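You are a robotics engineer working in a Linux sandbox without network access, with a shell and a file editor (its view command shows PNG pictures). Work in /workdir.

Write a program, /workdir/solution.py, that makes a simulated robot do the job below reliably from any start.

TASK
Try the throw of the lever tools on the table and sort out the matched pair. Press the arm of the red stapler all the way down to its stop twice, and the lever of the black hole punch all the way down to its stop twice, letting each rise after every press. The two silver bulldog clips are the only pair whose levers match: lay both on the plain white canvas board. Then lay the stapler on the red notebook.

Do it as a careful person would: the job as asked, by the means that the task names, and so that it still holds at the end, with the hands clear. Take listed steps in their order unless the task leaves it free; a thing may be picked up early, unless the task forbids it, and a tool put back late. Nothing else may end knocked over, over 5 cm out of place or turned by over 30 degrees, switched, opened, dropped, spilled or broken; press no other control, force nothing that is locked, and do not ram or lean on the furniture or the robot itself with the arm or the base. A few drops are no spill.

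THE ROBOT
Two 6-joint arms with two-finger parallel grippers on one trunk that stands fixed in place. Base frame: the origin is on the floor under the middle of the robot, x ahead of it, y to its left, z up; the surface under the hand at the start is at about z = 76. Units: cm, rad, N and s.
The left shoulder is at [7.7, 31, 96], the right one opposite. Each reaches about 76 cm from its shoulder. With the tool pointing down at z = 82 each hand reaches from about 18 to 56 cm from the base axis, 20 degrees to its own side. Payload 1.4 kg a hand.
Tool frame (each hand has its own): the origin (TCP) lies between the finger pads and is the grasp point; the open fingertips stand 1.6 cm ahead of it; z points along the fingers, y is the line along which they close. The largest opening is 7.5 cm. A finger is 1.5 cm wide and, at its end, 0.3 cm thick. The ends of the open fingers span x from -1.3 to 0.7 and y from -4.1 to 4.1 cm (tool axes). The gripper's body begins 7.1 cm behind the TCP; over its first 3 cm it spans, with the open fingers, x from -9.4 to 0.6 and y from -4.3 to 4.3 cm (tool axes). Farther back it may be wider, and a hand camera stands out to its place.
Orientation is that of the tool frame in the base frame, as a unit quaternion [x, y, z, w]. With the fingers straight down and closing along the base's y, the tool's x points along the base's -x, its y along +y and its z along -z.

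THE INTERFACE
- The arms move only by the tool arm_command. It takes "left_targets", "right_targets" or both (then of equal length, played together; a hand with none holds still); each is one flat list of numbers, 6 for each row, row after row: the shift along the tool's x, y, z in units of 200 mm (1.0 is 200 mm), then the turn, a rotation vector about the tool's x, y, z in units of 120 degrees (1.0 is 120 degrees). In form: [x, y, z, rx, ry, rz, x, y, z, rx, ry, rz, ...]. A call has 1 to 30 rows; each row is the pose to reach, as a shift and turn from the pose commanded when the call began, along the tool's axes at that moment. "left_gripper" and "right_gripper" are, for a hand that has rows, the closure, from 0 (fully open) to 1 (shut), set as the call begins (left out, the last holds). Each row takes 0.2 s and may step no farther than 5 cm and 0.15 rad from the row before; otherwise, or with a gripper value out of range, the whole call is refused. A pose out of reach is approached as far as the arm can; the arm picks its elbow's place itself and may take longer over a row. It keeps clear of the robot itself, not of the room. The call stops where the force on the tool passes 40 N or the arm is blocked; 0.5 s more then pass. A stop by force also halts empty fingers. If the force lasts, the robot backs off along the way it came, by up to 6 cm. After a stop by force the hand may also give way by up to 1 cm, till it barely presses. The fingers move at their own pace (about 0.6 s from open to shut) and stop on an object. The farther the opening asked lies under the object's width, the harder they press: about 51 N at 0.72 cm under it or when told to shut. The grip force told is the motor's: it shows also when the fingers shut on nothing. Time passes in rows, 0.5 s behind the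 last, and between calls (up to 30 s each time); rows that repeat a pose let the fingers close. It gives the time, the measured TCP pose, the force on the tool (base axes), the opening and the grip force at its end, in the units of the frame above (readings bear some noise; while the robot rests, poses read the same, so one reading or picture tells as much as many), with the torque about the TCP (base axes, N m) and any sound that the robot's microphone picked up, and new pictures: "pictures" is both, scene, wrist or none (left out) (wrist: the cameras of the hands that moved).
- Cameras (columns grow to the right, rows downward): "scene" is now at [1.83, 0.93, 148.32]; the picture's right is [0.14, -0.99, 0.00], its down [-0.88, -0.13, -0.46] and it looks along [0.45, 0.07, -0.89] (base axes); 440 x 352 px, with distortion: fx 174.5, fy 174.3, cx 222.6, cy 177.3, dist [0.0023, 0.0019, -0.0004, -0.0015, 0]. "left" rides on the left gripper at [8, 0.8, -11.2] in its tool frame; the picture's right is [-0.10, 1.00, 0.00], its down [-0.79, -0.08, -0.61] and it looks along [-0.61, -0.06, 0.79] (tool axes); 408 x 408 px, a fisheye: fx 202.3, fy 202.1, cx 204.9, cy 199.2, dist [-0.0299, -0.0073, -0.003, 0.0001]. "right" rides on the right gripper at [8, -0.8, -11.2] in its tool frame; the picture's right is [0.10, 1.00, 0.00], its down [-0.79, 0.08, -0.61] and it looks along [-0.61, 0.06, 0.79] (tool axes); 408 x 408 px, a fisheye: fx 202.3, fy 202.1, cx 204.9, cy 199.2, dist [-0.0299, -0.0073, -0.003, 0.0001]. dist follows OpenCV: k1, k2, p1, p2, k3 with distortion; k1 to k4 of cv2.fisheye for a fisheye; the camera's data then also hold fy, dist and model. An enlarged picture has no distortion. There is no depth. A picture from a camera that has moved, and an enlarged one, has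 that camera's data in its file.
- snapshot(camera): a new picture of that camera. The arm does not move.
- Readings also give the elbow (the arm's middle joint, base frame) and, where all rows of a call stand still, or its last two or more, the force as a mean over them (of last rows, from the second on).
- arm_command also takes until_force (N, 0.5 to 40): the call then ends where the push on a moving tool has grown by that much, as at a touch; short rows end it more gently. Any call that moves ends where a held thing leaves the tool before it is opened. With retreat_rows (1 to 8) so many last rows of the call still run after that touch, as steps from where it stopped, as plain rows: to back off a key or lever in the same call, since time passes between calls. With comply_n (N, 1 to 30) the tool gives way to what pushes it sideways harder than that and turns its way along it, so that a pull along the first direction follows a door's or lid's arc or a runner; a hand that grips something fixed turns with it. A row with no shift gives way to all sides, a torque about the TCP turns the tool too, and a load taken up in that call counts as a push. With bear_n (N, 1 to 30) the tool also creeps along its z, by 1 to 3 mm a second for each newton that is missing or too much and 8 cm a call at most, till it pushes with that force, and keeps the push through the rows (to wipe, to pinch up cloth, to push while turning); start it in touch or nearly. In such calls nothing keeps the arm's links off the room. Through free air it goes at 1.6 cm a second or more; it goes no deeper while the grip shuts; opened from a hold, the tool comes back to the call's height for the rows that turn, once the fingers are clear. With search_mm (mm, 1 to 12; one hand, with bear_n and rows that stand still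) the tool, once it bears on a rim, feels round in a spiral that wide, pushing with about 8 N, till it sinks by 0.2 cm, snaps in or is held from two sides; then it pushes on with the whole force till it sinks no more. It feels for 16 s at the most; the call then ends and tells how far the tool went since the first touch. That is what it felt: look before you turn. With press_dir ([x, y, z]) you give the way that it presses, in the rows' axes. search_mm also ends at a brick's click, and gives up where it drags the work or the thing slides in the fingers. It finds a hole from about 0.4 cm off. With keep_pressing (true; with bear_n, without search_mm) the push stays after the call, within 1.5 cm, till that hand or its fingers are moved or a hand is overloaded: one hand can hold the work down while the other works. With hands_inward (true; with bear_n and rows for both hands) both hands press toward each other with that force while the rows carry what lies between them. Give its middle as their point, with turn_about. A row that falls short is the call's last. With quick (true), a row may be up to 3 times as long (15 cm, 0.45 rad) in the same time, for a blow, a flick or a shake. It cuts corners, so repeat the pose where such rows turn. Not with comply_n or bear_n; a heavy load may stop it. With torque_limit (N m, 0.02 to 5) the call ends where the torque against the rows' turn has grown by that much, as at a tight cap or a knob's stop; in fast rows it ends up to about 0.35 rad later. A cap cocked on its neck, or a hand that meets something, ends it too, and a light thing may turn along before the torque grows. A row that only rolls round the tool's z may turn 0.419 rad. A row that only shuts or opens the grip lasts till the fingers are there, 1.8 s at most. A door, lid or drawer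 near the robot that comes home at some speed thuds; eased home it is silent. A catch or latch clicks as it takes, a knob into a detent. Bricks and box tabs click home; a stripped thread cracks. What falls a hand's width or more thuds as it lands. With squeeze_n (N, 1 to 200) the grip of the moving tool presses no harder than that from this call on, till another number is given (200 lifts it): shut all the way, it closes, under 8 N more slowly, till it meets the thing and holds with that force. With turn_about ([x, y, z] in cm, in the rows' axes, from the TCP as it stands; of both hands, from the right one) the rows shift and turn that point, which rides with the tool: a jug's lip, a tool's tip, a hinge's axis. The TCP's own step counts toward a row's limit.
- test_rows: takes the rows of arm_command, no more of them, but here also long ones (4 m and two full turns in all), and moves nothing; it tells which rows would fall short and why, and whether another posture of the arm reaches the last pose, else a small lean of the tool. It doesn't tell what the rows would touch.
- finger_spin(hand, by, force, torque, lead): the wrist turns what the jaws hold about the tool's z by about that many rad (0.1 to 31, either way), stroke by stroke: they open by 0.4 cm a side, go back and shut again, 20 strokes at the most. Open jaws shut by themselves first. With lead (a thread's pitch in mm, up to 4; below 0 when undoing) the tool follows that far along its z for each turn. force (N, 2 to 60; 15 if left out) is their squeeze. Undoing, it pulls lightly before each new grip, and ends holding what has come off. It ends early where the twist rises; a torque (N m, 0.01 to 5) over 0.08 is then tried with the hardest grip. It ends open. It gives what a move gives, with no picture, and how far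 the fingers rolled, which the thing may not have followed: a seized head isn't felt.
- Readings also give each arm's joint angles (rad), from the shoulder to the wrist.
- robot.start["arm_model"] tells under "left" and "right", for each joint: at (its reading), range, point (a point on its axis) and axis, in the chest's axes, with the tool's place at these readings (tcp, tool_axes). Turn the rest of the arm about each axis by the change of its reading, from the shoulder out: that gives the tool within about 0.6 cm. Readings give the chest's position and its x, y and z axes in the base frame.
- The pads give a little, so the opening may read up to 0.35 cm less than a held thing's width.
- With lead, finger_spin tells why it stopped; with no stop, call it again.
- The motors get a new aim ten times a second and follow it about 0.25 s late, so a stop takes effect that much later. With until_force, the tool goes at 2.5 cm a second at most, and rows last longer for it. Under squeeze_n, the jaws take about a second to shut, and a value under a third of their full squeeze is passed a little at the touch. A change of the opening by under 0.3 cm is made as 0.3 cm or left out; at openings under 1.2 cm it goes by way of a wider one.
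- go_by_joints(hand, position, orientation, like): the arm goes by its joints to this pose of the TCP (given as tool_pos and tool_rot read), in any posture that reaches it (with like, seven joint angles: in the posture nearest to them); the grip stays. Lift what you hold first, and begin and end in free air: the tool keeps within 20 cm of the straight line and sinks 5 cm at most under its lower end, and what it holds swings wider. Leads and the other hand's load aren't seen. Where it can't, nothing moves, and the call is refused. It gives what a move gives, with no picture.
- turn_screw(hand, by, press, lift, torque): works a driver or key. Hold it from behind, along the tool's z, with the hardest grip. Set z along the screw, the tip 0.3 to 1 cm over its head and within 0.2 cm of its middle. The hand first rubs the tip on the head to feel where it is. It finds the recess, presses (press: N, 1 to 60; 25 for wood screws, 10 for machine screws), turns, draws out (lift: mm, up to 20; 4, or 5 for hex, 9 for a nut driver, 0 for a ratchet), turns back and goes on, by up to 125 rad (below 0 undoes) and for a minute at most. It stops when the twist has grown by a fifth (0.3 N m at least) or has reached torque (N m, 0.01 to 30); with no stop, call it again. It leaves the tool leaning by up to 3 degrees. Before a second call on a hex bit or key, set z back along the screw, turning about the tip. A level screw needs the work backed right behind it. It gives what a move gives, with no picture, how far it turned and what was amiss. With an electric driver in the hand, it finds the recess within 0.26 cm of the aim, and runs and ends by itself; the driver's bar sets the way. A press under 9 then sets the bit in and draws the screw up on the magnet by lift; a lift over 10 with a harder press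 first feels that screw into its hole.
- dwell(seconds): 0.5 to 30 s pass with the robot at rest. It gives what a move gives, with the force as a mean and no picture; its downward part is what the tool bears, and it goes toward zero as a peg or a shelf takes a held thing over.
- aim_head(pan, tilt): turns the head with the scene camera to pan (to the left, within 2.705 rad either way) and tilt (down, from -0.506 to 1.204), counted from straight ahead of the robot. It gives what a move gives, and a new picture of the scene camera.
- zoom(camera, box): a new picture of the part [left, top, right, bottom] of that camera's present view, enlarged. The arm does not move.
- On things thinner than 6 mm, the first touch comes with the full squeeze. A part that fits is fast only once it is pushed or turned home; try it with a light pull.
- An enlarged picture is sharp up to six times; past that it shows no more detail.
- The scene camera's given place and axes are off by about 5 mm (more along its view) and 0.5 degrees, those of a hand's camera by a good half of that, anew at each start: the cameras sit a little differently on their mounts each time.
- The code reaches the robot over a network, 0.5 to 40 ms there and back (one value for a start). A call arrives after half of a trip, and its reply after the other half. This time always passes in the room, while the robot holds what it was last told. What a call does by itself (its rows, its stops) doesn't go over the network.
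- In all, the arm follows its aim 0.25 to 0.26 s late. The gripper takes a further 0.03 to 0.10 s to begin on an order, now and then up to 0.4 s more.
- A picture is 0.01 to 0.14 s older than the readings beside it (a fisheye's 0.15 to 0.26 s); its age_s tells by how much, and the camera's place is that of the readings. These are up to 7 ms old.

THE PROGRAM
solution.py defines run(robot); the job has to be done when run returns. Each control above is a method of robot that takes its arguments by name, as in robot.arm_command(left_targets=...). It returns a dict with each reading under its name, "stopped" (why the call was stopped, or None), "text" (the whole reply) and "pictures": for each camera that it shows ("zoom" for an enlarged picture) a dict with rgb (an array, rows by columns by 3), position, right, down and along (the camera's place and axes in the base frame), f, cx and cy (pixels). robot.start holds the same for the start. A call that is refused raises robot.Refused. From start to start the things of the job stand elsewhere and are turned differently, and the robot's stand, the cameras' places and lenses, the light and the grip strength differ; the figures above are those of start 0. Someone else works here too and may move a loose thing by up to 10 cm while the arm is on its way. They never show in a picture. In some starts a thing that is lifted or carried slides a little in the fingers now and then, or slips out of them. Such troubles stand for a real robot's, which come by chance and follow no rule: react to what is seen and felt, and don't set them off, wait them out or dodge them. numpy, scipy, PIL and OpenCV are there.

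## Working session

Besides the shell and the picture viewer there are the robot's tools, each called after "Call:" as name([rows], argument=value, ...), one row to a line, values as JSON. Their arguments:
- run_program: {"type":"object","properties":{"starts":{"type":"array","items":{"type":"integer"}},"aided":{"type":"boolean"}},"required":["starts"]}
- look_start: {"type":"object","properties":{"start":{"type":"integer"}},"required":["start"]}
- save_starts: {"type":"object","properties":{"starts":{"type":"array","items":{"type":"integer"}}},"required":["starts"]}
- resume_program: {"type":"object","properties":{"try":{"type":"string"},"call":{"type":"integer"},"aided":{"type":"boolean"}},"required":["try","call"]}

Start 0 reads:
clock: 0.0
left_tool_pos: [27.04, 45.56, 99.14]
left_tool_rot: [-0.001, 1.0, 0.005, -0.001]
left_ft_force: [0.5, -0.2, 0.5]
left_ft_torque: [0.01, 0.0, 0.03]
left_grip_width: 7.51
left_finger_force: 0.1
left_joint angles: [-0.543, 0.096, 0.0, 1.681, 1.361, 1.581, -0.541]
left_elbow: [9.89, 32.29, 122.31]
right_tool_pos: [29.7, -15.02, 99.3]
right_tool_rot: [-0.001, 1.0, 0.003, -0.001]
right_ft_force: [-0.5, -0.7, 0.6]
right_ft_torque: [0.04, -0.01, 0.02]
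right_grip_width: 7.51
right_finger_force: 0.1
right_joint angles: [0.487, 0.176, 0.0, 1.583, 1.382, 1.564, 0.485]
right_elbow: [11.79, -26.87, 121.98]
chest position: [0.01, 0.0, 95.99]
chest axes: [[1.0, -0.0002, 0.0], [0.0002, 1.0, 0.0], [0.0, 0.0, 1.0]]
head pan, tilt: [0.143, 1.096]
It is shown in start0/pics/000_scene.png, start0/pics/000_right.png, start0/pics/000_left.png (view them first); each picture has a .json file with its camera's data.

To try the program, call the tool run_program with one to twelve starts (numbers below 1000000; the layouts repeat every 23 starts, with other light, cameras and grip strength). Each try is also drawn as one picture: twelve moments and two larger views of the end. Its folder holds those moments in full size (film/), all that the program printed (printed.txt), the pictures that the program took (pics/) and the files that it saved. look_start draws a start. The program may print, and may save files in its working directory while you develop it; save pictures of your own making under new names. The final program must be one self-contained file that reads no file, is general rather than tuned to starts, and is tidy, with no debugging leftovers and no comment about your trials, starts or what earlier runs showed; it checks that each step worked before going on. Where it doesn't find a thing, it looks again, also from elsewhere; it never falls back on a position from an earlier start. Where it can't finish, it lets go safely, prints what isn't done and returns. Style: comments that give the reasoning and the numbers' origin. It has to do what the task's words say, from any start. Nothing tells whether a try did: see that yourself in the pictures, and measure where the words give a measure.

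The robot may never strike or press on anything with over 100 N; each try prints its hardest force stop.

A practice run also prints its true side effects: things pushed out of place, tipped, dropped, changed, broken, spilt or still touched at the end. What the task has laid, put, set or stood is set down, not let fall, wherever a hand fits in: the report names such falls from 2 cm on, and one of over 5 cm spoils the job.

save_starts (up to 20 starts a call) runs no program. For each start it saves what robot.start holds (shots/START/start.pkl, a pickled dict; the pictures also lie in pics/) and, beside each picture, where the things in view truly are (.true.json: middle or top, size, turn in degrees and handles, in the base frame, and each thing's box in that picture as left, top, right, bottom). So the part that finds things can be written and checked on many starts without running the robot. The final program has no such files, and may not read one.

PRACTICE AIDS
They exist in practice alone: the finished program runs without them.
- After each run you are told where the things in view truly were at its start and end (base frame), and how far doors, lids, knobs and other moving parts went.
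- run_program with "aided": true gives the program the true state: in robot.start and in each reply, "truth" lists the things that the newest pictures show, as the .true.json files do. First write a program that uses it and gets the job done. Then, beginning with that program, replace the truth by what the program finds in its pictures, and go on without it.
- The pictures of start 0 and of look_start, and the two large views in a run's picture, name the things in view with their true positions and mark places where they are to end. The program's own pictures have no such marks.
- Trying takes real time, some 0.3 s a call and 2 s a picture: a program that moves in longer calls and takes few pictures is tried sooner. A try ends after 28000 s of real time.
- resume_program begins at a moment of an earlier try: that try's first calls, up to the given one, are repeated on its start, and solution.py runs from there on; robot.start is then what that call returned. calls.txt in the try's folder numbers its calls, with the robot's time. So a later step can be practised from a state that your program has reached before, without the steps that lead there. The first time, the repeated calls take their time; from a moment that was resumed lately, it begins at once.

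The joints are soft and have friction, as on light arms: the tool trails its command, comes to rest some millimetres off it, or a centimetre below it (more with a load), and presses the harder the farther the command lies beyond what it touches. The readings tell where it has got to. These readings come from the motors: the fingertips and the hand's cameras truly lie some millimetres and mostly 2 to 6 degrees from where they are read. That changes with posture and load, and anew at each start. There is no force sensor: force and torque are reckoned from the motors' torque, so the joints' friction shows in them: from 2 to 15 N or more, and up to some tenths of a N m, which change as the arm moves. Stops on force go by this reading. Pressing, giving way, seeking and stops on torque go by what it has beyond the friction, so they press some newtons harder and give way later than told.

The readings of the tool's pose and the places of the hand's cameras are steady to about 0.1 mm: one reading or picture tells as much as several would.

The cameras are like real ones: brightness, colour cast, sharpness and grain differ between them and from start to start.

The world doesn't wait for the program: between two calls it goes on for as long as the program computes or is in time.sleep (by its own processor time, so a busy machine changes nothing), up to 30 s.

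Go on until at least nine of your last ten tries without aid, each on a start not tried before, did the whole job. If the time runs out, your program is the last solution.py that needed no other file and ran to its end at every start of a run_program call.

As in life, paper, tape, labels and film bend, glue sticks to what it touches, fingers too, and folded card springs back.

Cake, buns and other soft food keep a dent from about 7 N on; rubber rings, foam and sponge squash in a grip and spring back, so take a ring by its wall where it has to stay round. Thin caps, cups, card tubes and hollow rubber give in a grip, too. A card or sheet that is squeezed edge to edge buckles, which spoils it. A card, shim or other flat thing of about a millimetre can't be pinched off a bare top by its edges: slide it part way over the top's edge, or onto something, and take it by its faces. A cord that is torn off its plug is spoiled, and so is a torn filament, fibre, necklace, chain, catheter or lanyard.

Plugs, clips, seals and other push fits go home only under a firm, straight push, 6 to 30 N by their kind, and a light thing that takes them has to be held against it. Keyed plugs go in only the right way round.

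```bash
cd /workdir; ls -laR . | head -50; for f in start0/pics/*.json; do echo $f; cat $f; echo; done; nproc; python3 -c "import cv2, scipy, numpy, sys; print(cv2.__version__, scipy.__version__, numpy.__version__, sys.version)"; pip list 2>/dev/null
```

```text
.:
total 16
drwxr-xr-x  4 agent agent 4096 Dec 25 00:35 .
drwxr-xr-x 22 root  root  4096 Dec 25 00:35 ..
drwxr-xr-x  2 agent agent 4096 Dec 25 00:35 pics
drwxr-xr-x  3 agent agent 4096 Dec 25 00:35 start0

./pics:
total 8
drwxr-xr-x 2 agent agent 4096 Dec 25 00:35 .
drwxr-xr-x 4 agent agent 4096 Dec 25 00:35 ..

./start0:
total 12
drwxr-xr-x 3 agent agent 4096 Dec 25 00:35 .
drwxr-xr-x 4 agent agent 4096 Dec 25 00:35 ..
drwxr-xr-x 2 agent agent 4096 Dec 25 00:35 pics

./start0/pics:
total 756
drwxr-xr-x 2 agent agent   4096 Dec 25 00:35 .
drwxr-xr-x 3 agent agent   4096 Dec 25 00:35 ..
-rw-r--r-- 1 agent agent    270 Jan  1  1970 000_left.json
-rw-r--r-- 1 agent agent 234213 Jan  1  1970 000_left.png
-rw-r--r-- 1 agent agent    272 Jan  1  1970 000_right.json
-rw-r--r-- 1 agent agent 257665 Jan  1  1970 000_right.png
-rw-r--r-- 1 agent agent    273 Jan  1  1970 000_scene.json
-rw-r--r-- 1 agent agent 257857 Jan  1  1970 000_scene.png
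start0/pics/000_left.json
{"position": [19.04, 46.2, 110.34], "right": [0.095, 0.9954, 0.0109], "down": [0.7888, -0.0819, 0.6092], "along": [0.6072, -0.0493, -0.793], "f": 202.3, "cx": 204.9, "cy": 199.2, "fy": 202.1, "dist": [-0.0299, -0.0073, -0.003, 0.0001], "model": "fisheye", "age_s": 0.19}
start0/pics/000_right.json
{"position": [21.7, -15.76, 110.41], "right": [-0.0996, 0.995, 0.0067], "down": [0.7883, 0.0748, 0.6108], "along": [0.6072, 0.0661, -0.7918], "f": 202.3, "cx": 204.9, "cy": 199.2, "fy": 202.1, "dist": [-0.0299, -0.0073, -0.003, 0.0001], "model": "fisheye", "age_s": 0.237}
start0/pics/000_scene.json
{"position": [1.83, 0.93, 148.32], "right": [0.1427, -0.9898, 0.0], "down": [-0.8805, -0.1269, -0.4568], "along": [0.4521, 0.0652, -0.8896], "f": 174.5, "cx": 222.6, "cy": 177.3, "fy": 174.3, "dist": [0.0023, 0.0019, -0.0004, -0.0015, 0], "model": "radial", "age_s": 0.029}
2
4.12.0 1.16.1 2.3.5 3.13.15 (main, Aug  5 2026, 12:25:43) [GCC 15.3.0]
```

View /workdir/start0/pics/000_scene.png

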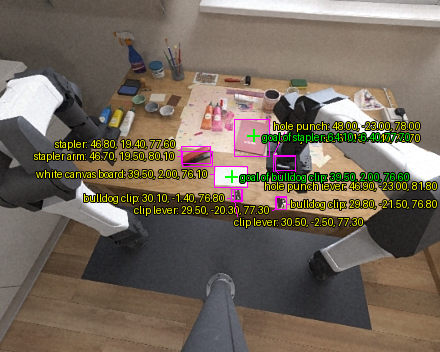

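View /workdir/start0/pics/000_right.png

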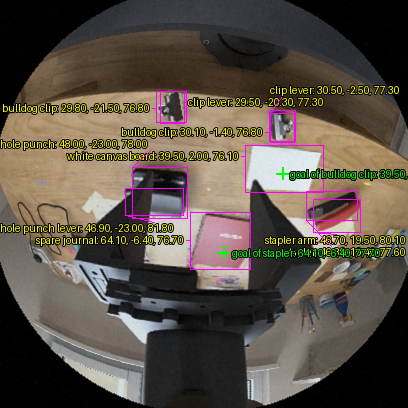

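View /workdir/start0/pics/000_left.png

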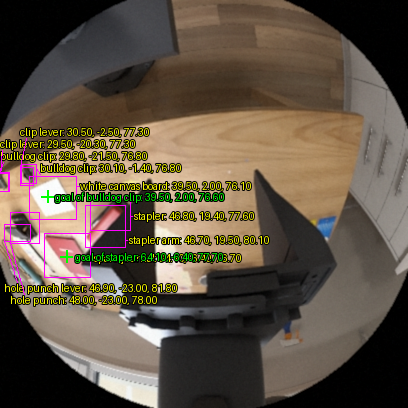

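Call:
save_starts(starts=[0,1,2,3,4,5,6,7,8,9,10,11,12,13,14,15,16,17,18,19])

```text
shots/0: start.pkl, pics/000_scene.true.json, pics/000_right.true.json, pics/000_left.true.json
shots/1: start.pkl, pics/000_scene.true.json, pics/000_right.true.json, pics/000_left.true.json
shots/2: start.pkl, pics/000_scene.true.json, pics/000_right.true.json, pics/000_left.true.json
shots/3: start.pkl, pics/000_scene.true.json, pics/000_right.true.json, pics/000_left.true.json
shots/4: start.pkl, pics/000_scene.true.json, pics/000_right.true.json, pics/000_left.true.json
shots/5: start.pkl, pics/000_scene.true.json, pics/000_right.true.json, pics/000_left.true.json
shots/6: start.pkl, pics/000_scene.true.json, pics/000_right.true.json, pics/000_left.true.json
shots/7: start.pkl, pics/000_scene.true.json, pics/000_right.true.json, pics/000_left.true.json
shots/8: start.pkl, pics/000_scene.true.json, pics/000_right.true.json, pics/000_left.true.json
shots/9: start.pkl, pics/000_scene.true.json, pics/000_right.true.json, pics/000_left.true.json
shots/10: start.pkl, pics/000_scene.true.json, pics/000_right.true.json, pics/000_left.true.json
shots/11: start.pkl, pics/000_scene.true.json, pics/000_right.true.json, pics/000_left.true.json
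shots/12: start.pkl, pics/000_scene.true.json, pics/000_right.true.json, pics/000_left.true.json
shots/13: start.pkl, pics/000_scene.true.json, pics/000_right.true.json, pics/000_left.true.json
shots/14: start.pkl, pics/000_scene.true.json, pics/000_right.true.json, pics/000_left.true.json
shots/15: start.pkl, pics/000_scene.true.json, pics/000_right.true.json, pics/000_left.true.json
shots/16: start.pkl, pics/000_scene.true.json, pics/000_right.true.json, pics/000_left.true.json
shots/17: start.pkl, pics/000_scene.true.json, pics/000_right.true.json, pics/000_left.true.json
shots/18: start.pkl, pics/000_scene.true.json, pics/000_right.true.json, pics/000_left.true.json
shots/19: start.pkl, pics/000_scene.true.json, pics/000_right.true.json, pics/000_left.true.json
```

Call:
look_start(start=1)

```text
clock: 0.0
left_tool_pos: [27.68, 44.12, 99.16]
left_tool_rot: [-0.002, 1.0, 0.006, -0.001]
left_ft_force: [-0.3, -0.4, -0.1]
left_ft_torque: [0.02, -0.01, -0.01]
left_grip_width: 7.51
left_finger_force: 0.0
left_joint angles: [-0.49, 0.089, 0.0, 1.688, 1.361, 1.581, -0.487]
left_elbow: [9.8, 31.98, 122.29]
right_tool_pos: [30.29, -13.72, 99.31]
right_tool_rot: [-0.002, 1.0, 0.003, -0.002]
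right_ft_force: [-0.1, -0.9, 0.5]
right_ft_torque: [0.03, 0.04, 0.04]
right_grip_width: 7.51
right_finger_force: 0.0
right_joint angles: [0.513, 0.222, 0.0, 1.525, 1.393, 1.564, 0.51]
right_elbow: [12.8, -26.2, 121.8]
chest position: [0.0, -0.01, 95.98]
chest axes: [[1.0, -0.0002, 0.0], [0.0002, 1.0, 0.0], [0.0, 0.0, 1.0]]
head pan, tilt: [-0.384, 1.073]
pictures: runs/002_start1/pics/000_scene.png, runs/002_start1/pics/000_right.png, runs/002_start1/pics/000_left.png
```

Call:
save_starts(starts=[20,21,22,23,24,25,26,27,28,29,30,31,32,33,34,35,36,37,38,39])

```text
shots/20: start.pkl, pics/000_scene.true.json, pics/000_right.true.json, pics/000_left.true.json
shots/21: start.pkl, pics/000_scene.true.json, pics/000_right.true.json, pics/000_left.true.json
shots/22: start.pkl, pics/000_scene.true.json, pics/000_right.true.json, pics/000_left.true.json
shots/23: start.pkl, pics/000_scene.true.json, pics/000_right.true.json, pics/000_left.true.json
shots/24: start.pkl, pics/000_scene.true.json, pics/000_right.true.json, pics/000_left.true.json
shots/25: start.pkl, pics/000_scene.true.json, pics/000_right.true.json, pics/000_left.true.json
shots/26: start.pkl, pics/000_scene.true.json, pics/000_right.true.json, pics/000_left.true.json
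shots/27: start.pkl, pics/000_scene.true.json, pics/000_right.true.json, pics/000_left.true.json
shots/28: start.pkl, pics/000_scene.true.json, pics/000_right.true.json, pics/000_left.true.json
shots/29: start.pkl, pics/000_scene.true.json, pics/000_right.true.json, pics/000_left.true.json
shots/30: start.pkl, pics/000_scene.true.json, pics/000_right.true.json, pics/000_left.true.json
shots/31: start.pkl, pics/000_scene.true.json, pics/000_right.true.json, pics/000_left.true.json
shots/32: start.pkl, pics/000_scene.true.json, pics/000_right.true.json, pics/000_left.true.json
shots/33: start.pkl, pics/000_scene.true.json, pics/000_right.true.json, pics/000_left.true.json
shots/34: start.pkl, pics/000_scene.true.json, pics/000_right.true.json, pics/000_left.true.json
shots/35: start.pkl, pics/000_scene.true.json, pics/000_right.true.json, pics/000_left.true.json
shots/36: start.pkl, pics/000_scene.true.json, pics/000_right.true.json, pics/000_left.true.json
shots/37: start.pkl, pics/000_scene.true.json, pics/000_right.true.json, pics/000_left.true.json
shots/38: start.pkl, pics/000_scene.true.json, pics/000_right.true.json, pics/000_left.true.json
shots/39: start.pkl, pics/000_scene.true.json, pics/000_right.true.json, pics/000_left.true.json
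```

```bash
cd /workdir; ls -R shots/0 runs; cat shots/0/pics/000_scene.true.json; echo; python3 -c "
import pickle
d=pickle.load(open('shots/0/start.pkl','rb'))
for k,v in d.items():
    if k=='pictures':
        for c,p in v.items():
            print(c,{a:(b if a!='rgb' else b.shape) for a,b in p.items()})
    else: print(k,repr(v))
"
```

```text
runs:
002_start1

runs/002_start1:
pics

runs/002_start1/pics:
000_left.json
000_left.png
000_right.json
000_right.png
000_scene.json
000_scene.png

shots/0:
pics
start.pkl

shots/0/pics:
000_left.json
000_left.png
000_left.true.json
000_right.json
000_right.png
000_right.true.json
000_scene.json
000_scene.png
000_scene.true.json
{"time_s": 0.0, "things": [{"name": "stapler arm", "centre": [46.7, 19.5, 80.1], "handles": [[49.0, 16.0, 81.6]], "moves": "turns", "axis": [0.84, 0.54, 0.0], "pivot": [43.6, 24.4, 78.4], "now": -0.0, "shut_open": [0.0, 9.0], "box": [181, 146, 210, 163]}, {"name": "hole punch lever", "centre": [46.9, -23.0, 81.8], "handles": [[44.2, -23.0, 83.2]], "moves": "turns", "axis": [0.0, -1.0, 0.0], "pivot": [50.8, -23.0, 79.5], "now": -0.0, "shut_open": [0.0, 16.0], "box": [275, 156, 295, 170]}, {"name": "bulldog clip", "centre": [30.1, -1.4, 76.8], "size": [4.4, 5.1, 1.6], "yaw": -70.0, "tilt": 0, "foot_top_z": [76.0, 77.6], "box": [231, 189, 242, 201]}, {"name": "white canvas board", "centre": [39.5, 2.0, 76.1], "size": [10.0, 15.0, 0.3], "yaw": -175.0, "tilt": 0, "foot_top_z": [76.0, 76.3], "box": [214, 166, 247, 187]}, {"name": "bulldog clip", "centre": [29.8, -21.5, 76.8], "size": [4.4, 5.1, 1.6], "yaw": 104.0, "tilt": 0, "foot_top_z": [76.0, 77.6], "box": [275, 197, 286, 209]}, {"name": "stapler", "centre": [46.8, 19.4, 77.6], "size": [15.0, 3.8, 3.2], "yaw": 123.0, "tilt": 0, "foot_top_z": [76.0, 79.2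], "box": [182, 151, 212, 166]}, {"name": "spare journal", "centre": [64.1, -6.4, 76.7], "size": [15.5, 21.0, 1.3], "yaw": 85.0, "tilt": 0, "foot_top_z": [76.1, 77.4], "box": [234, 119, 269, 156]}, {"name": "clip lever", "centre": [29.5, -20.3, 77.3], "moves": "turns", "axis": [0.97, 0.24, 0.0], "pivot": [29.7, -21.1, 76.9], "now": -31.0, "shut_open": [-31.0, 30.0], "box": [276, 196, 286, 209]}, {"name": "clip lever", "centre": [30.5, -2.5, 77.3], "moves": "turns", "axis": [-0.94, -0.34, 0.0], "pivot": [30.3, -1.8, 76.9], "now": -31.0, "shut_open": [-31.0, 30.0], "box": [234, 189, 241, 200]}, {"name": "hole punch", "centre": [48.0, -23.0, 78.0], "size": [11.5, 10.5, 3.8], "yaw": -90.0, "tilt": 1, "foot_top_z": [76.0, 79.9], "box": [273, 155, 295, 178]}]}
stopped None
text 'clock: 0.0\nleft_tool_pos: [27.04, 45.56, 99.14]\nleft_tool_rot: [-0.001, 1.0, 0.005, -0.001]\nleft_ft_force: [0.5, -0.2, 0.5]\nleft_ft_torque: [0.01, 0.0, 0.03]\nleft_grip_width: 7.51\nleft_finger_force: 0.1\nleft_joint angles: [-0.543, 0.096, 0.0, 1.681, 1.361, 1.581, -0.541]\nleft_elbow: [9.89, 32.29, 122.31]\nright_tool_pos: [29.7, -15.02, 99.3]\nright_tool_rot: [-0.001, 1.0, 0.003, -0.001]\nright_ft_force: [-0.5, -0.7, 0.6]\nright_ft_torque: [0.04, -0.01, 0.02]\nright_grip_width: 7.51\nright_finger_force: 0.1\nright_joint angles: [0.487, 0.176, 0.0, 1.583, 1.382, 1.564, 0.485]\nright_elbow: [11.79, -26.87, 121.98]\nchest position: [0.01, 0.0, 95.99]\nchest axes: [[1.0, -0.0002, 0.0], [0.0002, 1.0, 0.0], [0.0, 0.0, 1.0]]\nhead pan, tilt: [0.143, 1.096]'
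clock 0.0
left_tool_pos [27.04, 45.56, 99.14]
left_tool_rot [-0.001, 1.0, 0.005, -0.001]
left_ft_force [0.5, -0.2, 0.5]
left_ft_torque [0.01, 0.0, 0.03]
left_grip_width 7.51
left_finger_force 0.1
left_joint angles [-0.543, 0.096, 0.0, 1.681, 1.361, 1.581, -0.541]
left_elbow [9.89, 32.29, 122.31]
right_tool_pos [29.7, -15.02, 99.3]
right_tool_rot [-0.001, 1.0, 0.003, -0.001]
right_ft_force [-0.5, -0.7, 0.6]
right_ft_torque [0.04, -0.01, 0.02]
right_grip_width 7.51
right_finger_force 0.1
right_joint angles [0.487, 0.176, 0.0, 1.583, 1.382, 1.564, 0.485]
right_elbow [11.79, -26.87, 121.98]
chest position [0.01, 0.0, 95.99]
chest axes [[1.0, -0.0002, 0.0], [0.0002, 1.0, 0.0], [0.0, 0.0, 1.0]]
head pan, tilt [0.143, 1.096]
scene {'position': array([  1.83,   0.93, 148.32]), 'right': array([ 0.1427, -0.9898,  0.    ]), 'down': array([-0.8805, -0.1269, -0.4568]), 'along': array([ 0.4521,  0.0652, -0.8896]), 'f': 174.5, 'cx': 222.6, 'cy': 177.3, 'fy': 174.3, 'dist': array([ 0.0023,  0.0019, -0.0004, -0.0015,  0.    ]), 'model': 'radial', 'age_s': 0.029, 'rgb': (352, 440, 3)}
right {'position': array([ 21.7 , -15.76, 110.41]), 'right': array([-0.0996,  0.995 ,  0.0067]), 'down': array([0.7883, 0.0748, 0.6108]), 'along': array([ 0.6072,  0.0661, -0.7918]), 'f': 202.3, 'cx': 204.9, 'cy': 199.2, 'fy': 202.1, 'dist': array([-0.0299, -0.0073, -0.003 ,  0.0001]), 'model': 'fisheye', 'age_s': 0.237, 'rgb': (408, 408, 3)}
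left {'position': array([ 19.04,  46.2 , 110.34]), 'right': array([0.095 , 0.9954, 0.0109]), 'down': array([ 0.7888, -0.0819,  0.6092]), 'along': array([ 0.6072, -0.0493, -0.793 ]), 'f': 202.3, 'cx': 204.9, 'cy': 199.2, 'fy': 202.1, 'dist': array([-0.0299, -0.0073, -0.003 ,  0.0001]), 'model': 'fisheye', 'age_s': 0.19, 'rgb': (408, 408, 3)}
arm_model {'left': {'at': [-0.5435, 0.09564, 0.0, 1.6804, 1.36188, 1.58162, -0.54105], 'range': [[-2.58309, 3.01942], [-1.53589, 2.05949], [0.0, 0.0], [0.03491, 3.05433], [-1.53589, 1.53589], [0.03491, 3.10669], [-2.05949, 2.05949]], 'point': [[6.0, 30.0, -4.09], [7.71, 31.03, 0.0], [7.71, 31.03, 0.0], [9.87, 32.34, 26.28], [31.45, 45.37, 27.16], [34.85, 47.43, 19.78], [31.46, 45.43, 16.23]], 'axis': [[0.0, 0.0, -1.0], [-0.5172, 0.8559, 0.0], [0.0, 0.0, 0.0], [-0.5172, 0.8559, 0.0], [-0.5172, 0.8559, 0.0], [0.8559, 0.5172, 0.0036], [0.0025, -0.0112, 0.9999]], 'slides': [False, False, False, False, False, False, False], 'tcp': [27.03, 45.56, 3.14], 'tool_axes': [[-1.0, -0.0026, 0.0025], [-0.0026, 0.9999, 0.0112], [-0.0025, 0.0112, -0.9999]]}, 'right': {'at': [0.48747, 0.1761, 0.0, 1.58232, 1.38248, 1.56382, 0.48555], 'range': [[-2.58309, 3.01942], [-1.53589, 2.05949], [0.0, 0.0], [0.03491, 3.05433], [-1.53589, 1.53589], [0.03491, 3.10669], [-2.05949, 2.05949]], 'point': [[6.0, -30.0, -4.09], [7.77, -29.06, 0.0], [7.77, -29.06, 0.0], [11.85, -26.9, 25.99], [34.11, -15.1, 27.32], [37.6, -13.25, 19.92], [34.1, -15.07, 16.39]], 'axis': [[0.0, 0.0, 1.0], [-0.4684, 0.8835, 0.0], [0.0, 0.0, 0.0], [-0.4684, 0.8835, 0.0], [-0.4684, 0.8835, 0.0], [-0.8835, -0.4684, -0.0008], [-0.0026, 0.0066, -1.0]], 'slides': [False, False, False, False, False, False, False], 'tcp': [29.67, -15.0, 3.3], 'tool_axes': [[-1.0, -0.0019, 0.0026], [-0.0019, 1.0, 0.0066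], [-0.0026, 0.0066, -1.0]]}}
```

```bash
cd /workdir; mkdir -p dev; cat > dev/tab.py <<'E'
import json,pickle,glob
for s in range(40):
    T={}
    for c in ('scene','left','right'):
        for t in json.load(open(f'shots/{s}/pics/000_{c}.true.json'))['things']:
            T[(t['name'],tuple(t['centre']))]=t
    d=pickle.load(open(f'shots/{s}/start.pkl','rb'))
    print('---',s,d['head pan, tilt'],d['left_tool_pos'],d['right_tool_pos'])
    for k in sorted(T):
        t=T[k]
        if 'size' in t: print('   ',t['name'],t['centre'],t['size'],t['yaw'],t['tilt'],t['foot_top_z'])
        elif 'clip' not in t['name']: print('      ',t['name'],t['centre'],t.get('handles'),t['pivot'],t['shut_open'])
E
python3 dev/tab.py | head -240
```

```text
--- 0 [0.143, 1.096] [27.04, 45.56, 99.14] [29.7, -15.02, 99.3]
    bulldog clip [29.8, -21.5, 76.8] [4.4, 5.1, 1.6] 104.0 0 [76.0, 77.6]
    bulldog clip [30.1, -1.4, 76.8] [4.4, 5.1, 1.6] -70.0 0 [76.0, 77.6]
    hole punch [48.0, -23.0, 78.0] [11.5, 10.5, 3.8] -90.0 1 [76.0, 79.9]
       hole punch lever [46.9, -23.0, 81.8] [[44.2, -23.0, 83.2]] [50.8, -23.0, 79.5] [0.0, 16.0]
    spare journal [64.1, -6.4, 76.7] [15.5, 21.0, 1.3] 85.0 0 [76.1, 77.4]
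    stapler [46.8, 19.4, 77.6] [15.0, 3.8, 3.2] 123.0 0 [76.0, 79.2]
       stapler arm [46.7, 19.5, 80.1] [[49.0, 16.0, 81.6]] [43.6, 24.4, 78.4] [0.0, 9.0]
    white canvas board [39.5, 2.0, 76.1] [10.0, 15.0, 0.3] -175.0 0 [76.0, 76.3]
--- 1 [-0.384, 1.073] [27.68, 44.12, 99.16] [30.29, -13.72, 99.31]
    bulldog clip [28.1, -21.2, 76.8] [4.4, 5.1, 1.6] -169.0 0 [76.0, 77.6]
    bulldog clip [34.4, 14.1, 76.8] [4.4, 5.1, 1.6] -55.0 0 [76.0, 77.6]
    hole punch [38.0, -23.0, 78.0] [11.5, 10.5, 3.8] -90.0 1 [76.0, 79.9]
       hole punch lever [36.9, -23.0, 81.8] [[34.2, -23.0, 83.2]] [40.8, -23.0, 79.5] [0.0, 16.0]
    large white paint tube [52.8, 61.6, 77.3] [5.8, 3.5, 16.7] -91.0 85 [74.8, 79.8]
    large yellow paint tube [52.8, 68.4, 77.3] [5.8, 3.5, 16.7] -90.0 85 [74.8, 79.8]
    nozzle cap [62.2, 61.4, 78.2] [2.4, 2.4, 3.8] -91.0 85 [76.8, 79.5]Traceback (most recent call last):
  File "/workdir/dev/tab.py", line 12, in <module>
    elif 'clip' not in t['name']: print('      ',t['name'],t['centre'],t.get('handles'),t['pivot'],t['shut_open'])
                                                                                        ~^^^^^^^^^
KeyError: 'pivot'
```

```bash
cd /workdir; cat > dev/mont.py <<'E'
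import pickle,cv2,numpy as np,sys
def mont(ims,n):
    h=max(i.shape[0] for i in ims); w=max(i.shape[1] for i in ims)
    r=(len(ims)+n-1)//n
    o=np.zeros((r*h,n*w,3),np.uint8)
    for k,i in enumerate(ims):
        o[(k//n)*h:(k//n)*h+i.shape[0],(k%n)*w:(k%n)*w+i.shape[1]]=i
    return o
if __name__=='__main__':
  for b in range(2):
    ims=[]
    for s in range(b*12,b*12+12):
        d=pickle.load(open(f'shots/{s}/start.pkl','rb'))
        i=d['pictures']['scene']['rgb'][...,::-1].copy()
        cv2.putText(i,str(s),(5,20),0,0.7,(0,255,255),2)
        ims.append(i)
    cv2.imwrite(f'dev/m{b}.png',mont(ims,4))
E
python3 dev/mont.py
```

```text
(no output)
```

View /workdir/dev/m0.png

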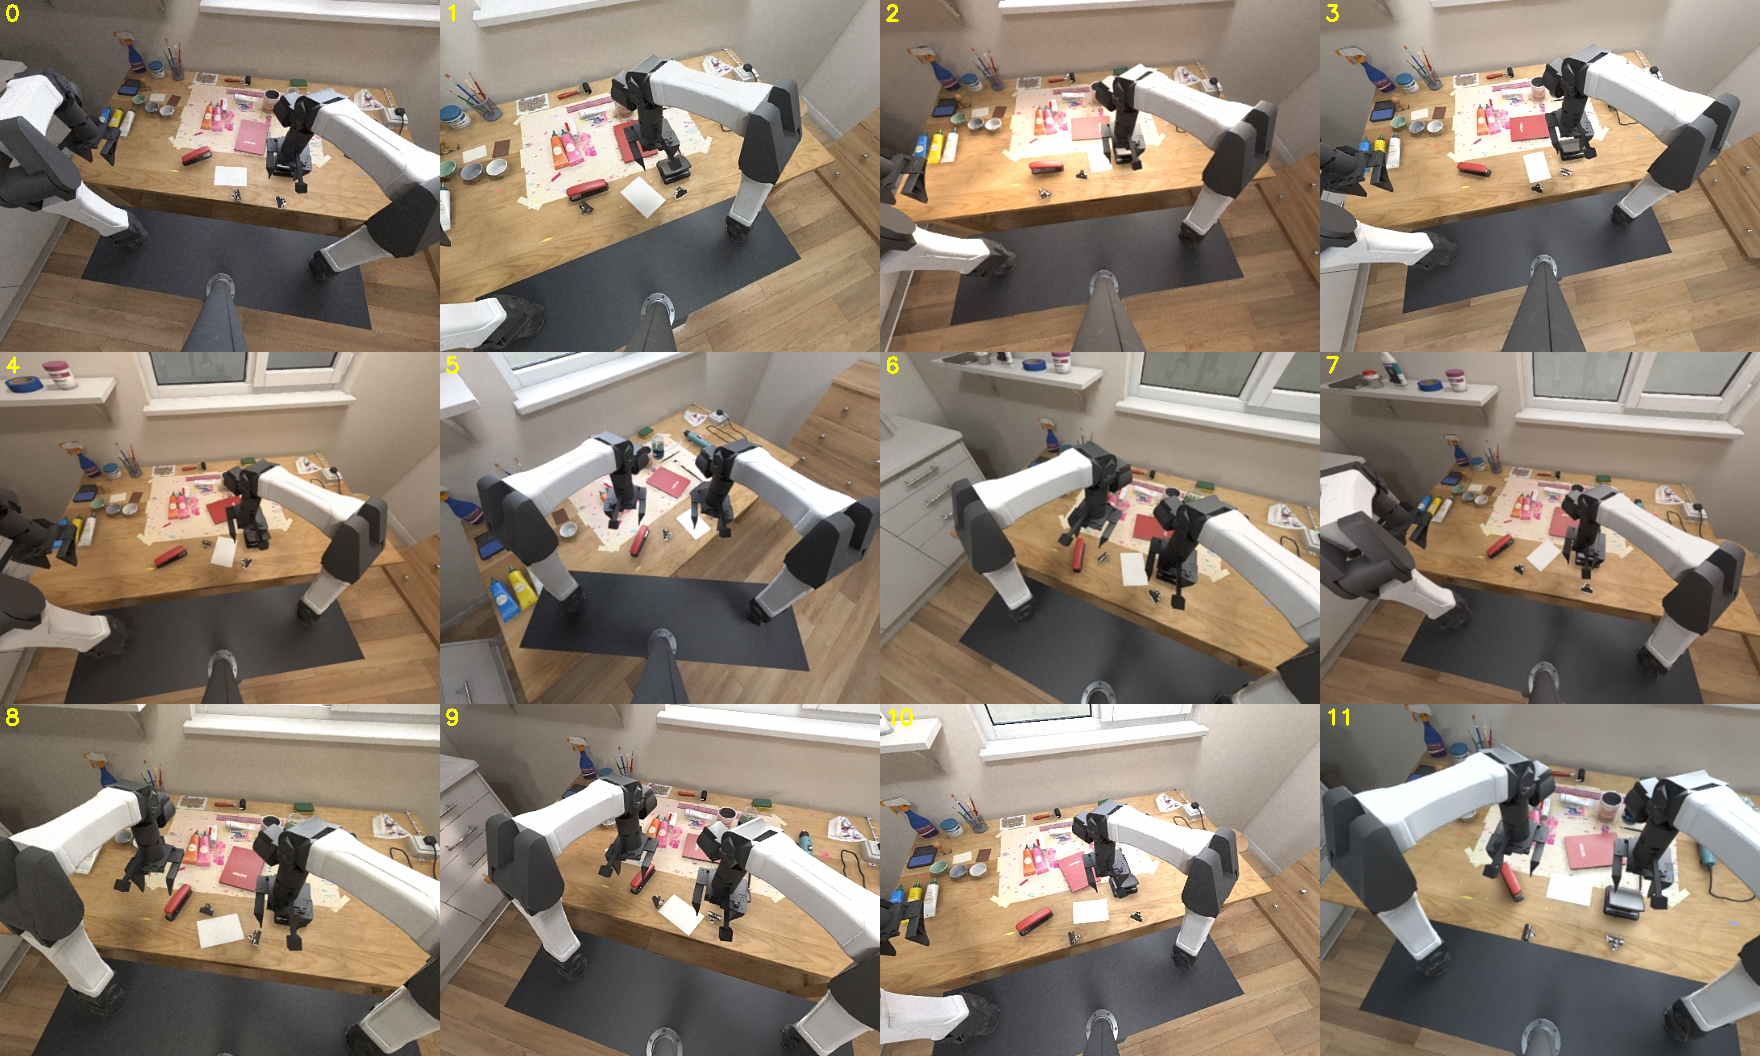

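View /workdir/dev/m1.png

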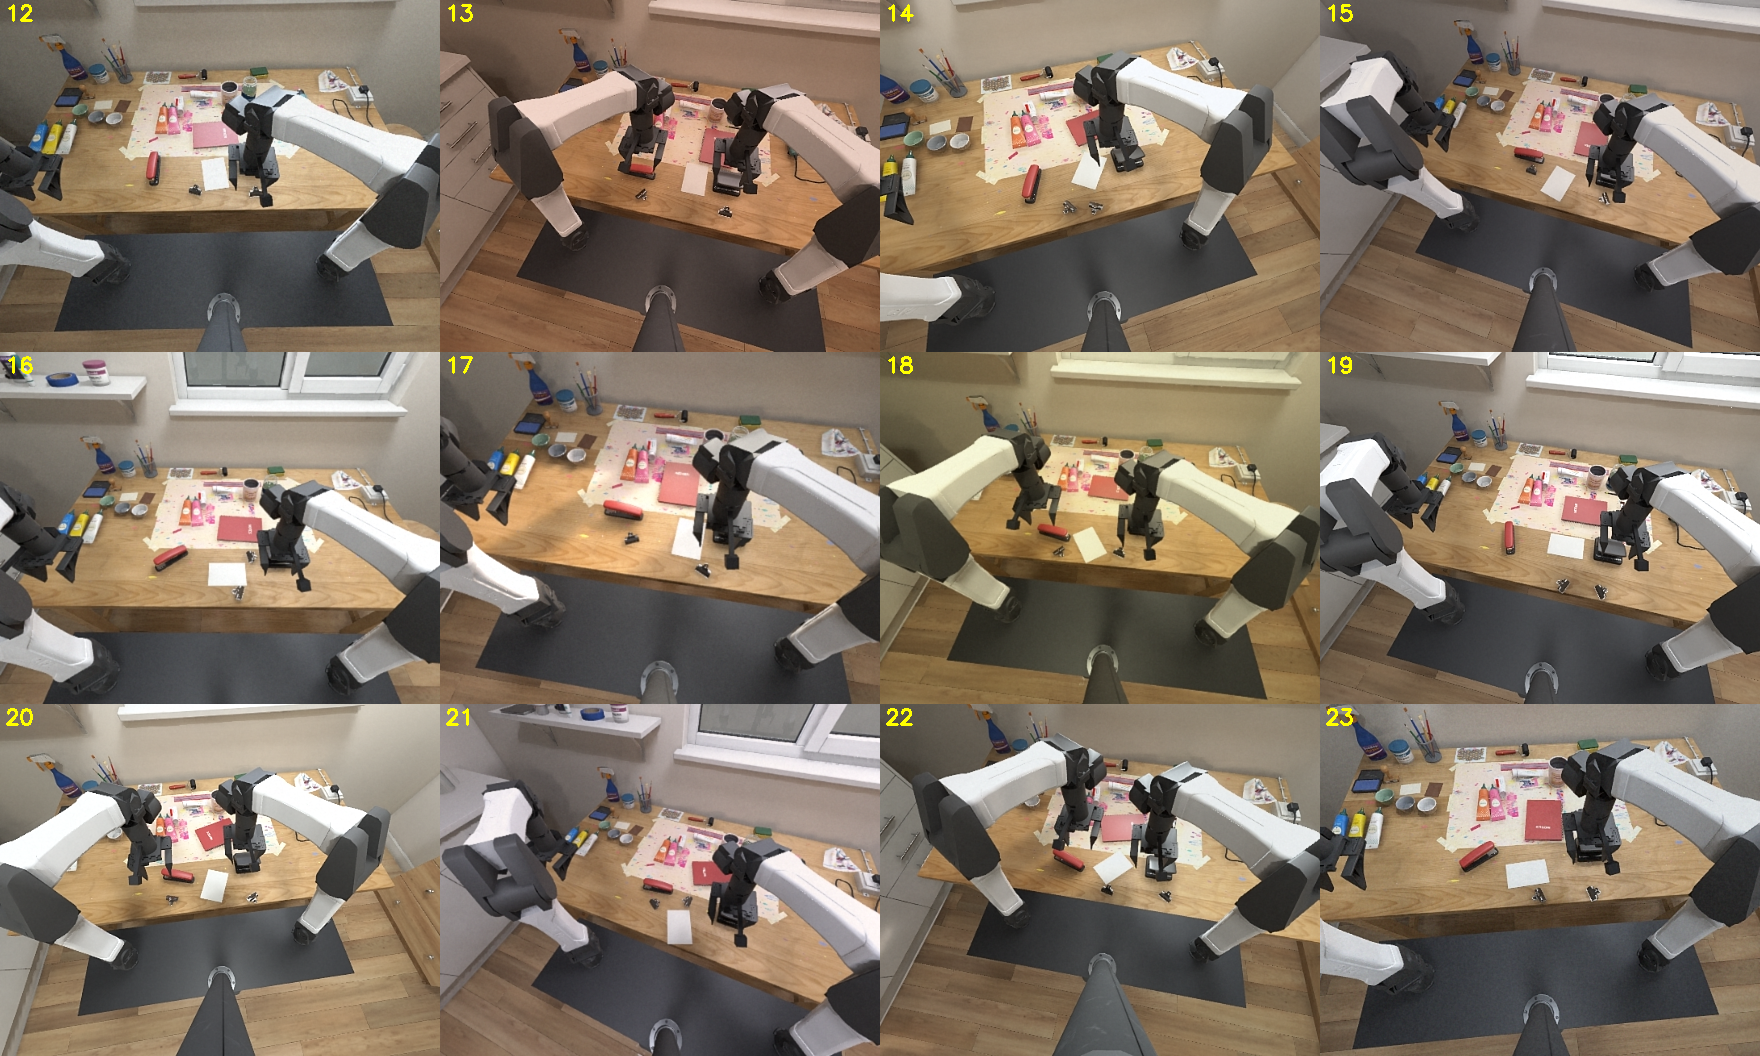

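```bash
cd /workdir; cat > dev/tab.py <<'E'
import json,pickle,glob
other={}
for s in range(40):
    T={}
    for c in ('scene','left','right'):
        for t in json.load(open(f'shots/{s}/pics/000_{c}.true.json'))['things']:
            T[(t['name'],tuple(t['centre']))]=t
    d=pickle.load(open(f'shots/{s}/start.pkl','rb'))
    line=f"{s:2d} L{d['left_tool_pos'][0]:.0f},{d['left_tool_pos'][1]:.0f},{d['left_tool_pos'][2]:.0f} R{d['right_tool_pos'][0]:.0f},{d['right_tool_pos'][1]:.0f} "
    for k in sorted(T):
        t=T[k]
        n={'bulldog clip':'C','hole punch':'P','spare journal':'N','stapler':'S','white canvas board':'B'}.get(t['name'])
        if n: line+=f"| {n} {t['centre'][0]:.0f},{t['centre'][1]:.0f},{t['foot_top_z'][0]:.1f} y{t['yaw']:.0f} "
        else: other.setdefault(t['name'],[]).append((s,t))
    if s<26: print(line)
for k,v in other.items(): print(k,len(v),v[0][0],{a:b for a,b in v[0][1].items() if a not in('box','name')})
E
python3 dev/tab.py
```

```text
 0 L27,46,99 R30,-15 | C 30,-22,76.0 y104 | C 30,-1,76.0 y-70 | P 48,-23,76.0 y-90 | N 64,-6,76.1 y85 | S 47,19,76.0 y123 | B 40,2,76.0 y-175 
 1 L28,44,99 R30,-14 | C 28,-21,76.0 y-169 | C 34,14,76.0 y-55 | P 38,-23,76.0 y-90 | N 59,-13,76.1 y-92 | S 41,11,76.0 y-90 | B 32,-8,76.0 y-66 
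 2 L24,49,103 R31,-11 | C 32,21,76.0 y-38 | C 40,4,76.0 y162 | P 48,-18,76.0 y-90 | N 67,-3,76.1 y178 | S 44,20,76.0 y-90 | B 48,-5,76.0 y-86 
 3 L27,46,99 R29,-16 | C 27,-4,76.0 y151 | C 31,-17,76.0 y-34 | P 43,-23,76.0 y-90 | N 60,-6,76.1 y-4 | S 41,24,76.0 y67 | B 37,-5,76.0 y94 
 4 L27,45,102 R31,-13 | C 31,-15,76.0 y-136 | C 43,2,76.0 y-27 | P 43,-23,76.0 y-90 | N 64,-11,76.1 y-164 | S 37,19,76.0 y113 | B 38,-6,76.0 y-111 
 5 L31,13,99 R31,-13 | C 38,0,76.0 y100 | C 50,-22,76.0 y-12 | P 64,-18,76.0 y-45 | N 72,1,76.1 y150 | S 33,13,76.0 y162 | B 45,-12,76.0 y130 
 6 L29,17,103 R27,-7 | C 31,-9,76.0 y138 | C 38,16,76.0 y68 | P 43,-13,76.0 y-90 | N 63,-2,76.1 y-172 | S 35,26,76.0 y-162 | B 39,2,76.0 y114 
 7 L22,50,102 R27,-6 | C 28,-13,76.0 y177 | C 31,18,76.0 y157 | P 43,-13,76.0 y-90 | N 62,0,76.1 y-92 | S 40,30,76.0 y144 | B 40,8,76.0 y57 
 8 L32,23,99 R26,-8 | C 32,-5,76.0 y-100 | C 40,12,76.0 y167 | P 43,-18,76.0 y-90 | N 62,0,76.1 y79 | S 41,23,76.0 y-18 | B 33,6,76.0 y-160 
 9 L33,21,99 R27,-4 | C 37,-7,76.0 y-12 | C 38,15,76.0 y127 | P 48,-13,76.0 y-90 | N 70,1,76.1 y2 | S 46,24,76.0 y-15 | B 35,5,76.0 y-24 
10 L27,45,99 R31,-12 | C 25,4,76.0 y95 | C 27,-24,76.0 y139 | P 43,-23,76.0 y-90 | N 57,-4,76.1 y-77 | S 35,18,76.0 y-66 | B 34,-5,76.0 y-8 
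11 L30,14,99 R30,-14 | C 21,10,76.0 y89 | C 24,-17,76.0 y-2 | P 38,-18,76.0 y-90 | N 57,-6,76.1 y19 | S 37,20,76.0 y39 | B 40,-0,76.0 y0 
12 L24,49,99 R26,-8 | C 35,-13,76.0 y-175 | C 36,11,76.0 y163 | P 48,-13,76.0 y-90 | N 65,3,76.1 y-175 | S 46,29,76.0 y4 | B 43,3,76.0 y98 
13 L30,14,99 R31,-12 | C 29,16,76.0 y58 | C 30,-18,76.0 y178 | P 43,-18,76.0 y-90 | N 62,-12,76.1 y-92 | S 39,21,76.0 y89 | B 42,-4,76.0 y90 
14 L27,45,99 R31,-13 | C 26,-5,76.0 y-31 | C 28,4,76.0 y-56 | P 43,-23,76.0 y-90 | N 64,-14,76.1 y-170 | S 41,16,76.0 y-19 | B 42,-7,76.0 y-124 
15 L25,48,99 R26,-9 | C 32,-17,76.0 y-64 | C 37,17,76.0 y174 | P 43,-18,76.0 y-90 | N 62,-7,76.1 y90 | S 43,21,76.0 y89 | B 34,4,76.0 y-106 
16 L27,46,99 R29,-16 | C 32,-5,76.0 y-108 | C 48,-12,76.0 y100 | P 48,-23,76.0 y-90 | N 64,-8,76.1 y175 | S 46,22,76.0 y-51 | B 40,-2,76.0 y-179 
17 L24,48,99 R26,-9 | C 28,-10,76.0 y153 | C 35,16,76.0 y-156 | P 43,-18,76.0 y-90 | N 62,2,76.1 y-91 | S 45,21,76.0 y-93 | B 38,-4,76.0 y85 
18 L32,24,99 R26,-6 | C 31,22,76.0 y44 | C 34,-4,76.0 y160 | P 48,-13,76.0 y-90 | N 70,4,76.1 y176 | S 39,26,76.0 y77 | B 36,10,76.0 y-58 
19 L26,47,99 R30,-14 | C 25,-1,76.0 y-117 | C 26,-17,76.0 y120 | P 43,-18,76.0 y-90 | N 62,-6,76.1 y1 | S 40,24,76.0 y19 | B 42,-0,76.0 y-179 
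20 L29,16,99 R31,-12 | C 24,-18,76.0 y29 | C 28,18,76.0 y-17 | P 43,-18,76.0 y-90 | N 63,-6,76.1 y18 | S 39,15,76.0 y-106 | B 33,-2,76.0 y70 
21 L22,50,103 R27,-6 | C 37,20,76.0 y143 | C 43,8,76.0 y-93 | P 43,-13,76.0 y-90 | N 63,-1,76.1 y20 | S 44,22,76.0 y-83 | B 30,7,76.0 y111 
22 L30,13,99 R26,-8 | C 25,2,76.0 y166 | C 26,-22,76.0 y146 | P 38,-18,76.0 y-90 | N 57,0,76.1 y-167 | S 34,22,76.0 y-109 | B 35,2,76.0 y45 
23 L27,46,99 R30,-15 | C 30,-22,76.0 y104 | C 30,-1,76.0 y-70 | P 48,-23,76.0 y-90 | N 64,-6,76.1 y85 | S 47,19,76.0 y123 | B 40,2,76.0 y-175 
24 L28,44,102 R29,-16 | C 28,-21,76.0 y-169 | C 34,14,76.0 y-55 | P 38,-23,76.0 y-90 | N 59,-13,76.1 y-92 | S 41,11,76.0 y-90 | B 32,-8,76.0 y-66 
25 L24,49,99 R26,-8 | C 32,21,76.0 y-38 | C 40,4,76.0 y162 | P 48,-18,76.0 y-90 | N 67,-3,76.1 y178 | S 44,20,76.0 y-90 | B 48,-5,76.0 y-86 
clip lever 78 0 {'centre': [29.5, -20.3, 77.3], 'moves': 'turns', 'axis': [0.97, 0.24, 0.0], 'pivot': [29.7, -21.1, 76.9], 'now': -31.0, 'shut_open': [-31.0, 30.0]}
hole punch lever 40 0 {'centre': [46.9, -23.0, 81.8], 'handles': [[44.2, -23.0, 83.2]], 'moves': 'turns', 'axis': [0.0, -1.0, 0.0], 'pivot': [50.8, -23.0, 79.5], 'now': -0.0, 'shut_open': [0.0, 16.0]}
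stapler arm 40 0 {'centre': [46.7, 19.5, 80.1], 'handles': [[49.0, 16.0, 81.6]], 'moves': 'turns', 'axis': [0.84, 0.54, 0.0], 'pivot': [43.6, 24.4, 78.4], 'now': -0.0, 'shut_open': [0.0, 9.0]}
large white paint tube 13 1 {'centre': [52.8, 61.6, 77.3], 'size': [5.8, 3.5, 16.7], 'yaw': -91.0, 'tilt': 85, 'foot_top_z': [74.8, 79.8]}
large yellow paint tube 2 1 {'centre': [52.8, 68.4, 77.3], 'size': [5.8, 3.5, 16.7], 'yaw': -90.0, 'tilt': 85, 'foot_top_z': [74.8, 79.8]}
nozzle cap 4 1 {'centre': [62.2, 61.4, 78.2], 'size': [2.4, 2.4, 3.8], 'yaw': -91.0, 'tilt': 85, 'foot_top_z': [76.8, 79.5]}
ribbon offcut 24 1 {'centre': [52.3, 22.1, 76.2], 'corners': [[54.1, 20.5, 76.2], [51.8, 24.3, 76.2], [50.5, 23.8, 76.2], [52.8, 19.9, 76.2]], 'top_z': 76.3, 'own_corners': [[50.5, 23.8, 76.2], [52.8, 19.9, 76.2], [54.1, 20.5, 76.2], [51.8, 24.3, 76.2]], 'lies_open': 1.0}
white mixing dish 4 1 {'centre': [63.5, 42.0, 77.7], 'size': [7.6, 7.4, 3.3], 'yaw': -90.0, 'tilt': 0, 'foot_top_z': [76.0, 79.3]}
wide flat brush 26 1 {'centre': [54.7, -29.1, 76.7], 'size': [21.4, 1.9, 1.2], 'yaw': 0.0, 'tilt': 1, 'foot_top_z': [76.0, 77.4]}
large peach paint tube 6 5 {'centre': [52.8, 30.1, 77.4], 'size': [5.8, 3.5, 16.7], 'yaw': -45.0, 'tilt': 85, 'foot_top_z': [74.9, 79.9]}
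large pink paint tube 7 5 {'centre': [56.2, 26.1, 77.4], 'size': [5.8, 3.5, 16.6], 'yaw': -37.0, 'tilt': 85, 'foot_top_z': [74.9, 79.9]}
tube cap 4 5 {'centre': [62.6, 28.4, 77.9], 'size': [3.1, 3.1, 1.9], 'yaw': 145.0, 'tilt': 83, 'foot_top_z': [76.2, 79.5]}
```

```bash
cd /workdir; cat > dev/base.py <<'E'
import numpy as np, cv2, pickle, time
from scipy.spatial.transform import Rotation as Rot
DOWN=np.array([[-1.,0,0],[0,1,0],[0,0,-1]])
def Rz(a): return Rot.from_rotvec([0,0,a]).as_matrix()
def Ry(a): return Rot.from_rotvec([0,a,0]).as_matrix()
def ori(yaw,tilt=0.): return Rz(yaw)@Ry(-tilt)@DOWN
class Bot:
    def __init__(s,robot):
        s.r=robot; s.last=robot.start; s.log=[]
    def call(s,name,**k):
        o=getattr(s.r,name)(**k)
        if 'left_tool_pos' in o: s.last=o
        s.log.append((name,k,o))
        return o
    def pose(s,h):
        return np.array(s.last[h+'_tool_pos']),Rot.from_quat(s.last[h+'_tool_rot']).as_matrix()
    def rows(s,h,p,R,step=3.,turn=0.12,hold=0):
        p0,R0=s.pose(h)
        d=R0.T@(np.array(p)-p0); w=Rot.from_matrix(R0.T@R).as_rotvec()
        n=max(1,int(np.ceil(max(np.linalg.norm(d)/step,np.linalg.norm(w)/turn))))
        rows=[np.r_[d/20,w/np.radians(120)]*min(1,(i+1)/n) for i in range(n+hold)]
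        return [float(v) for r in rows for v in r]
    def move(s,h,p,R,grip=None,step=3.,turn=0.12,hold=0,**k):
        k[h+'_targets']=s.rows(h,p,R,step,turn,hold)
        if grip is not None: k[h+'_gripper']=grip
        o=s.call('arm_command',**k)
        s.show(h,p,R)
        return o
    def show(s,h,p=None,R=None):
        o=s.last; p1,R1=s.pose(h)
        e='' if p is None else f" err {np.round(p1-p,2)} {np.degrees(Rot.from_matrix(R1@R.T).as_rotvec()).round(1)}"
        print(f"t{o['clock']:.1f} {h} {p1}{e} F{o[h+'_ft_force']} w{o[h+'_grip_width']} {o['stopped']}")
    def save(s,name='log.pkl'):
        pickle.dump((s.r.start,s.log),open(name,'wb'))
E
cat dev/base.py > solution.py; cat >> solution.py <<'E'
def run(robot):
    b=Bot(robot)
    o=b.move('right',[25,-48,102],ori(-0.5)); print(o['text'])
    o=b.move('left',[25,48,102],ori(0.5))
    o=b.call('aim_head',pan=0.0,tilt=1.0); print(o['text']); print(o.keys())
    c=o['pictures']['scene']
    def px(p):
        d=np.array(p)-c['position']; z=d@c['along']
        return c['cx']+c['f']*(d@c['right'])/z, c['cy']+c['f']*(d@c['down'])/z
    u,v=px([45,0,76])
    o=b.call('zoom',camera='scene',box=[int(u-100),int(v-80),int(u+100),int(v+80)]); print(o['text']); print({k:(v if k!='rgb' else v.shape) for k,v in o['pictures']['zoom'].items()})
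    for t in robot.start['truth']['things'] if isinstance(robot.start['truth'],dict) else robot.start['truth']:
        if t['name'] in('stapler','hole punch','bulldog clip','spare journal'):
            u,v=px(t['centre'])
            o=b.call('zoom',camera='scene',box=[int(u-36),int(v-29),int(u+37),int(v+30)]); print({k:(v if k!='rgb' else v.shape) for k,v in o['pictures']['zoom'].items()})
    o=b.move('left',[46.8,19.4,90],ori(np.radians(-57)),pictures='wrist')
    print(o['truth'])
    o=b.call('zoom',camera='left',box=[104,104,304,304]); print({k:(v if k!='rgb' else v.shape) for k,v in o['pictures']['zoom'].items()})
    o=b.move('left',[25,48,102],ori(0.5))
    o=b.move('right',[44,-23,92],ori(0),pictures='wrist')
    o=b.call('zoom',camera='right',box=[104,104,304,304])
    o=b.move('right',[29.8,-21.5,86],ori(0.24),pictures='wrist')
    o=b.call('zoom',camera='right',box=[154,104,254,204])
    o=b.move('right',[30,-1.4,86],ori(0.35),pictures='wrist')
    o=b.call('zoom',camera='right',box=[154,104,254,204])
    o=b.move('right',[30,-1.4,86],ori(0.35),grip=1,hold=4,pictures='wrist')
    b.save()
E
```

```text
(no output)
```

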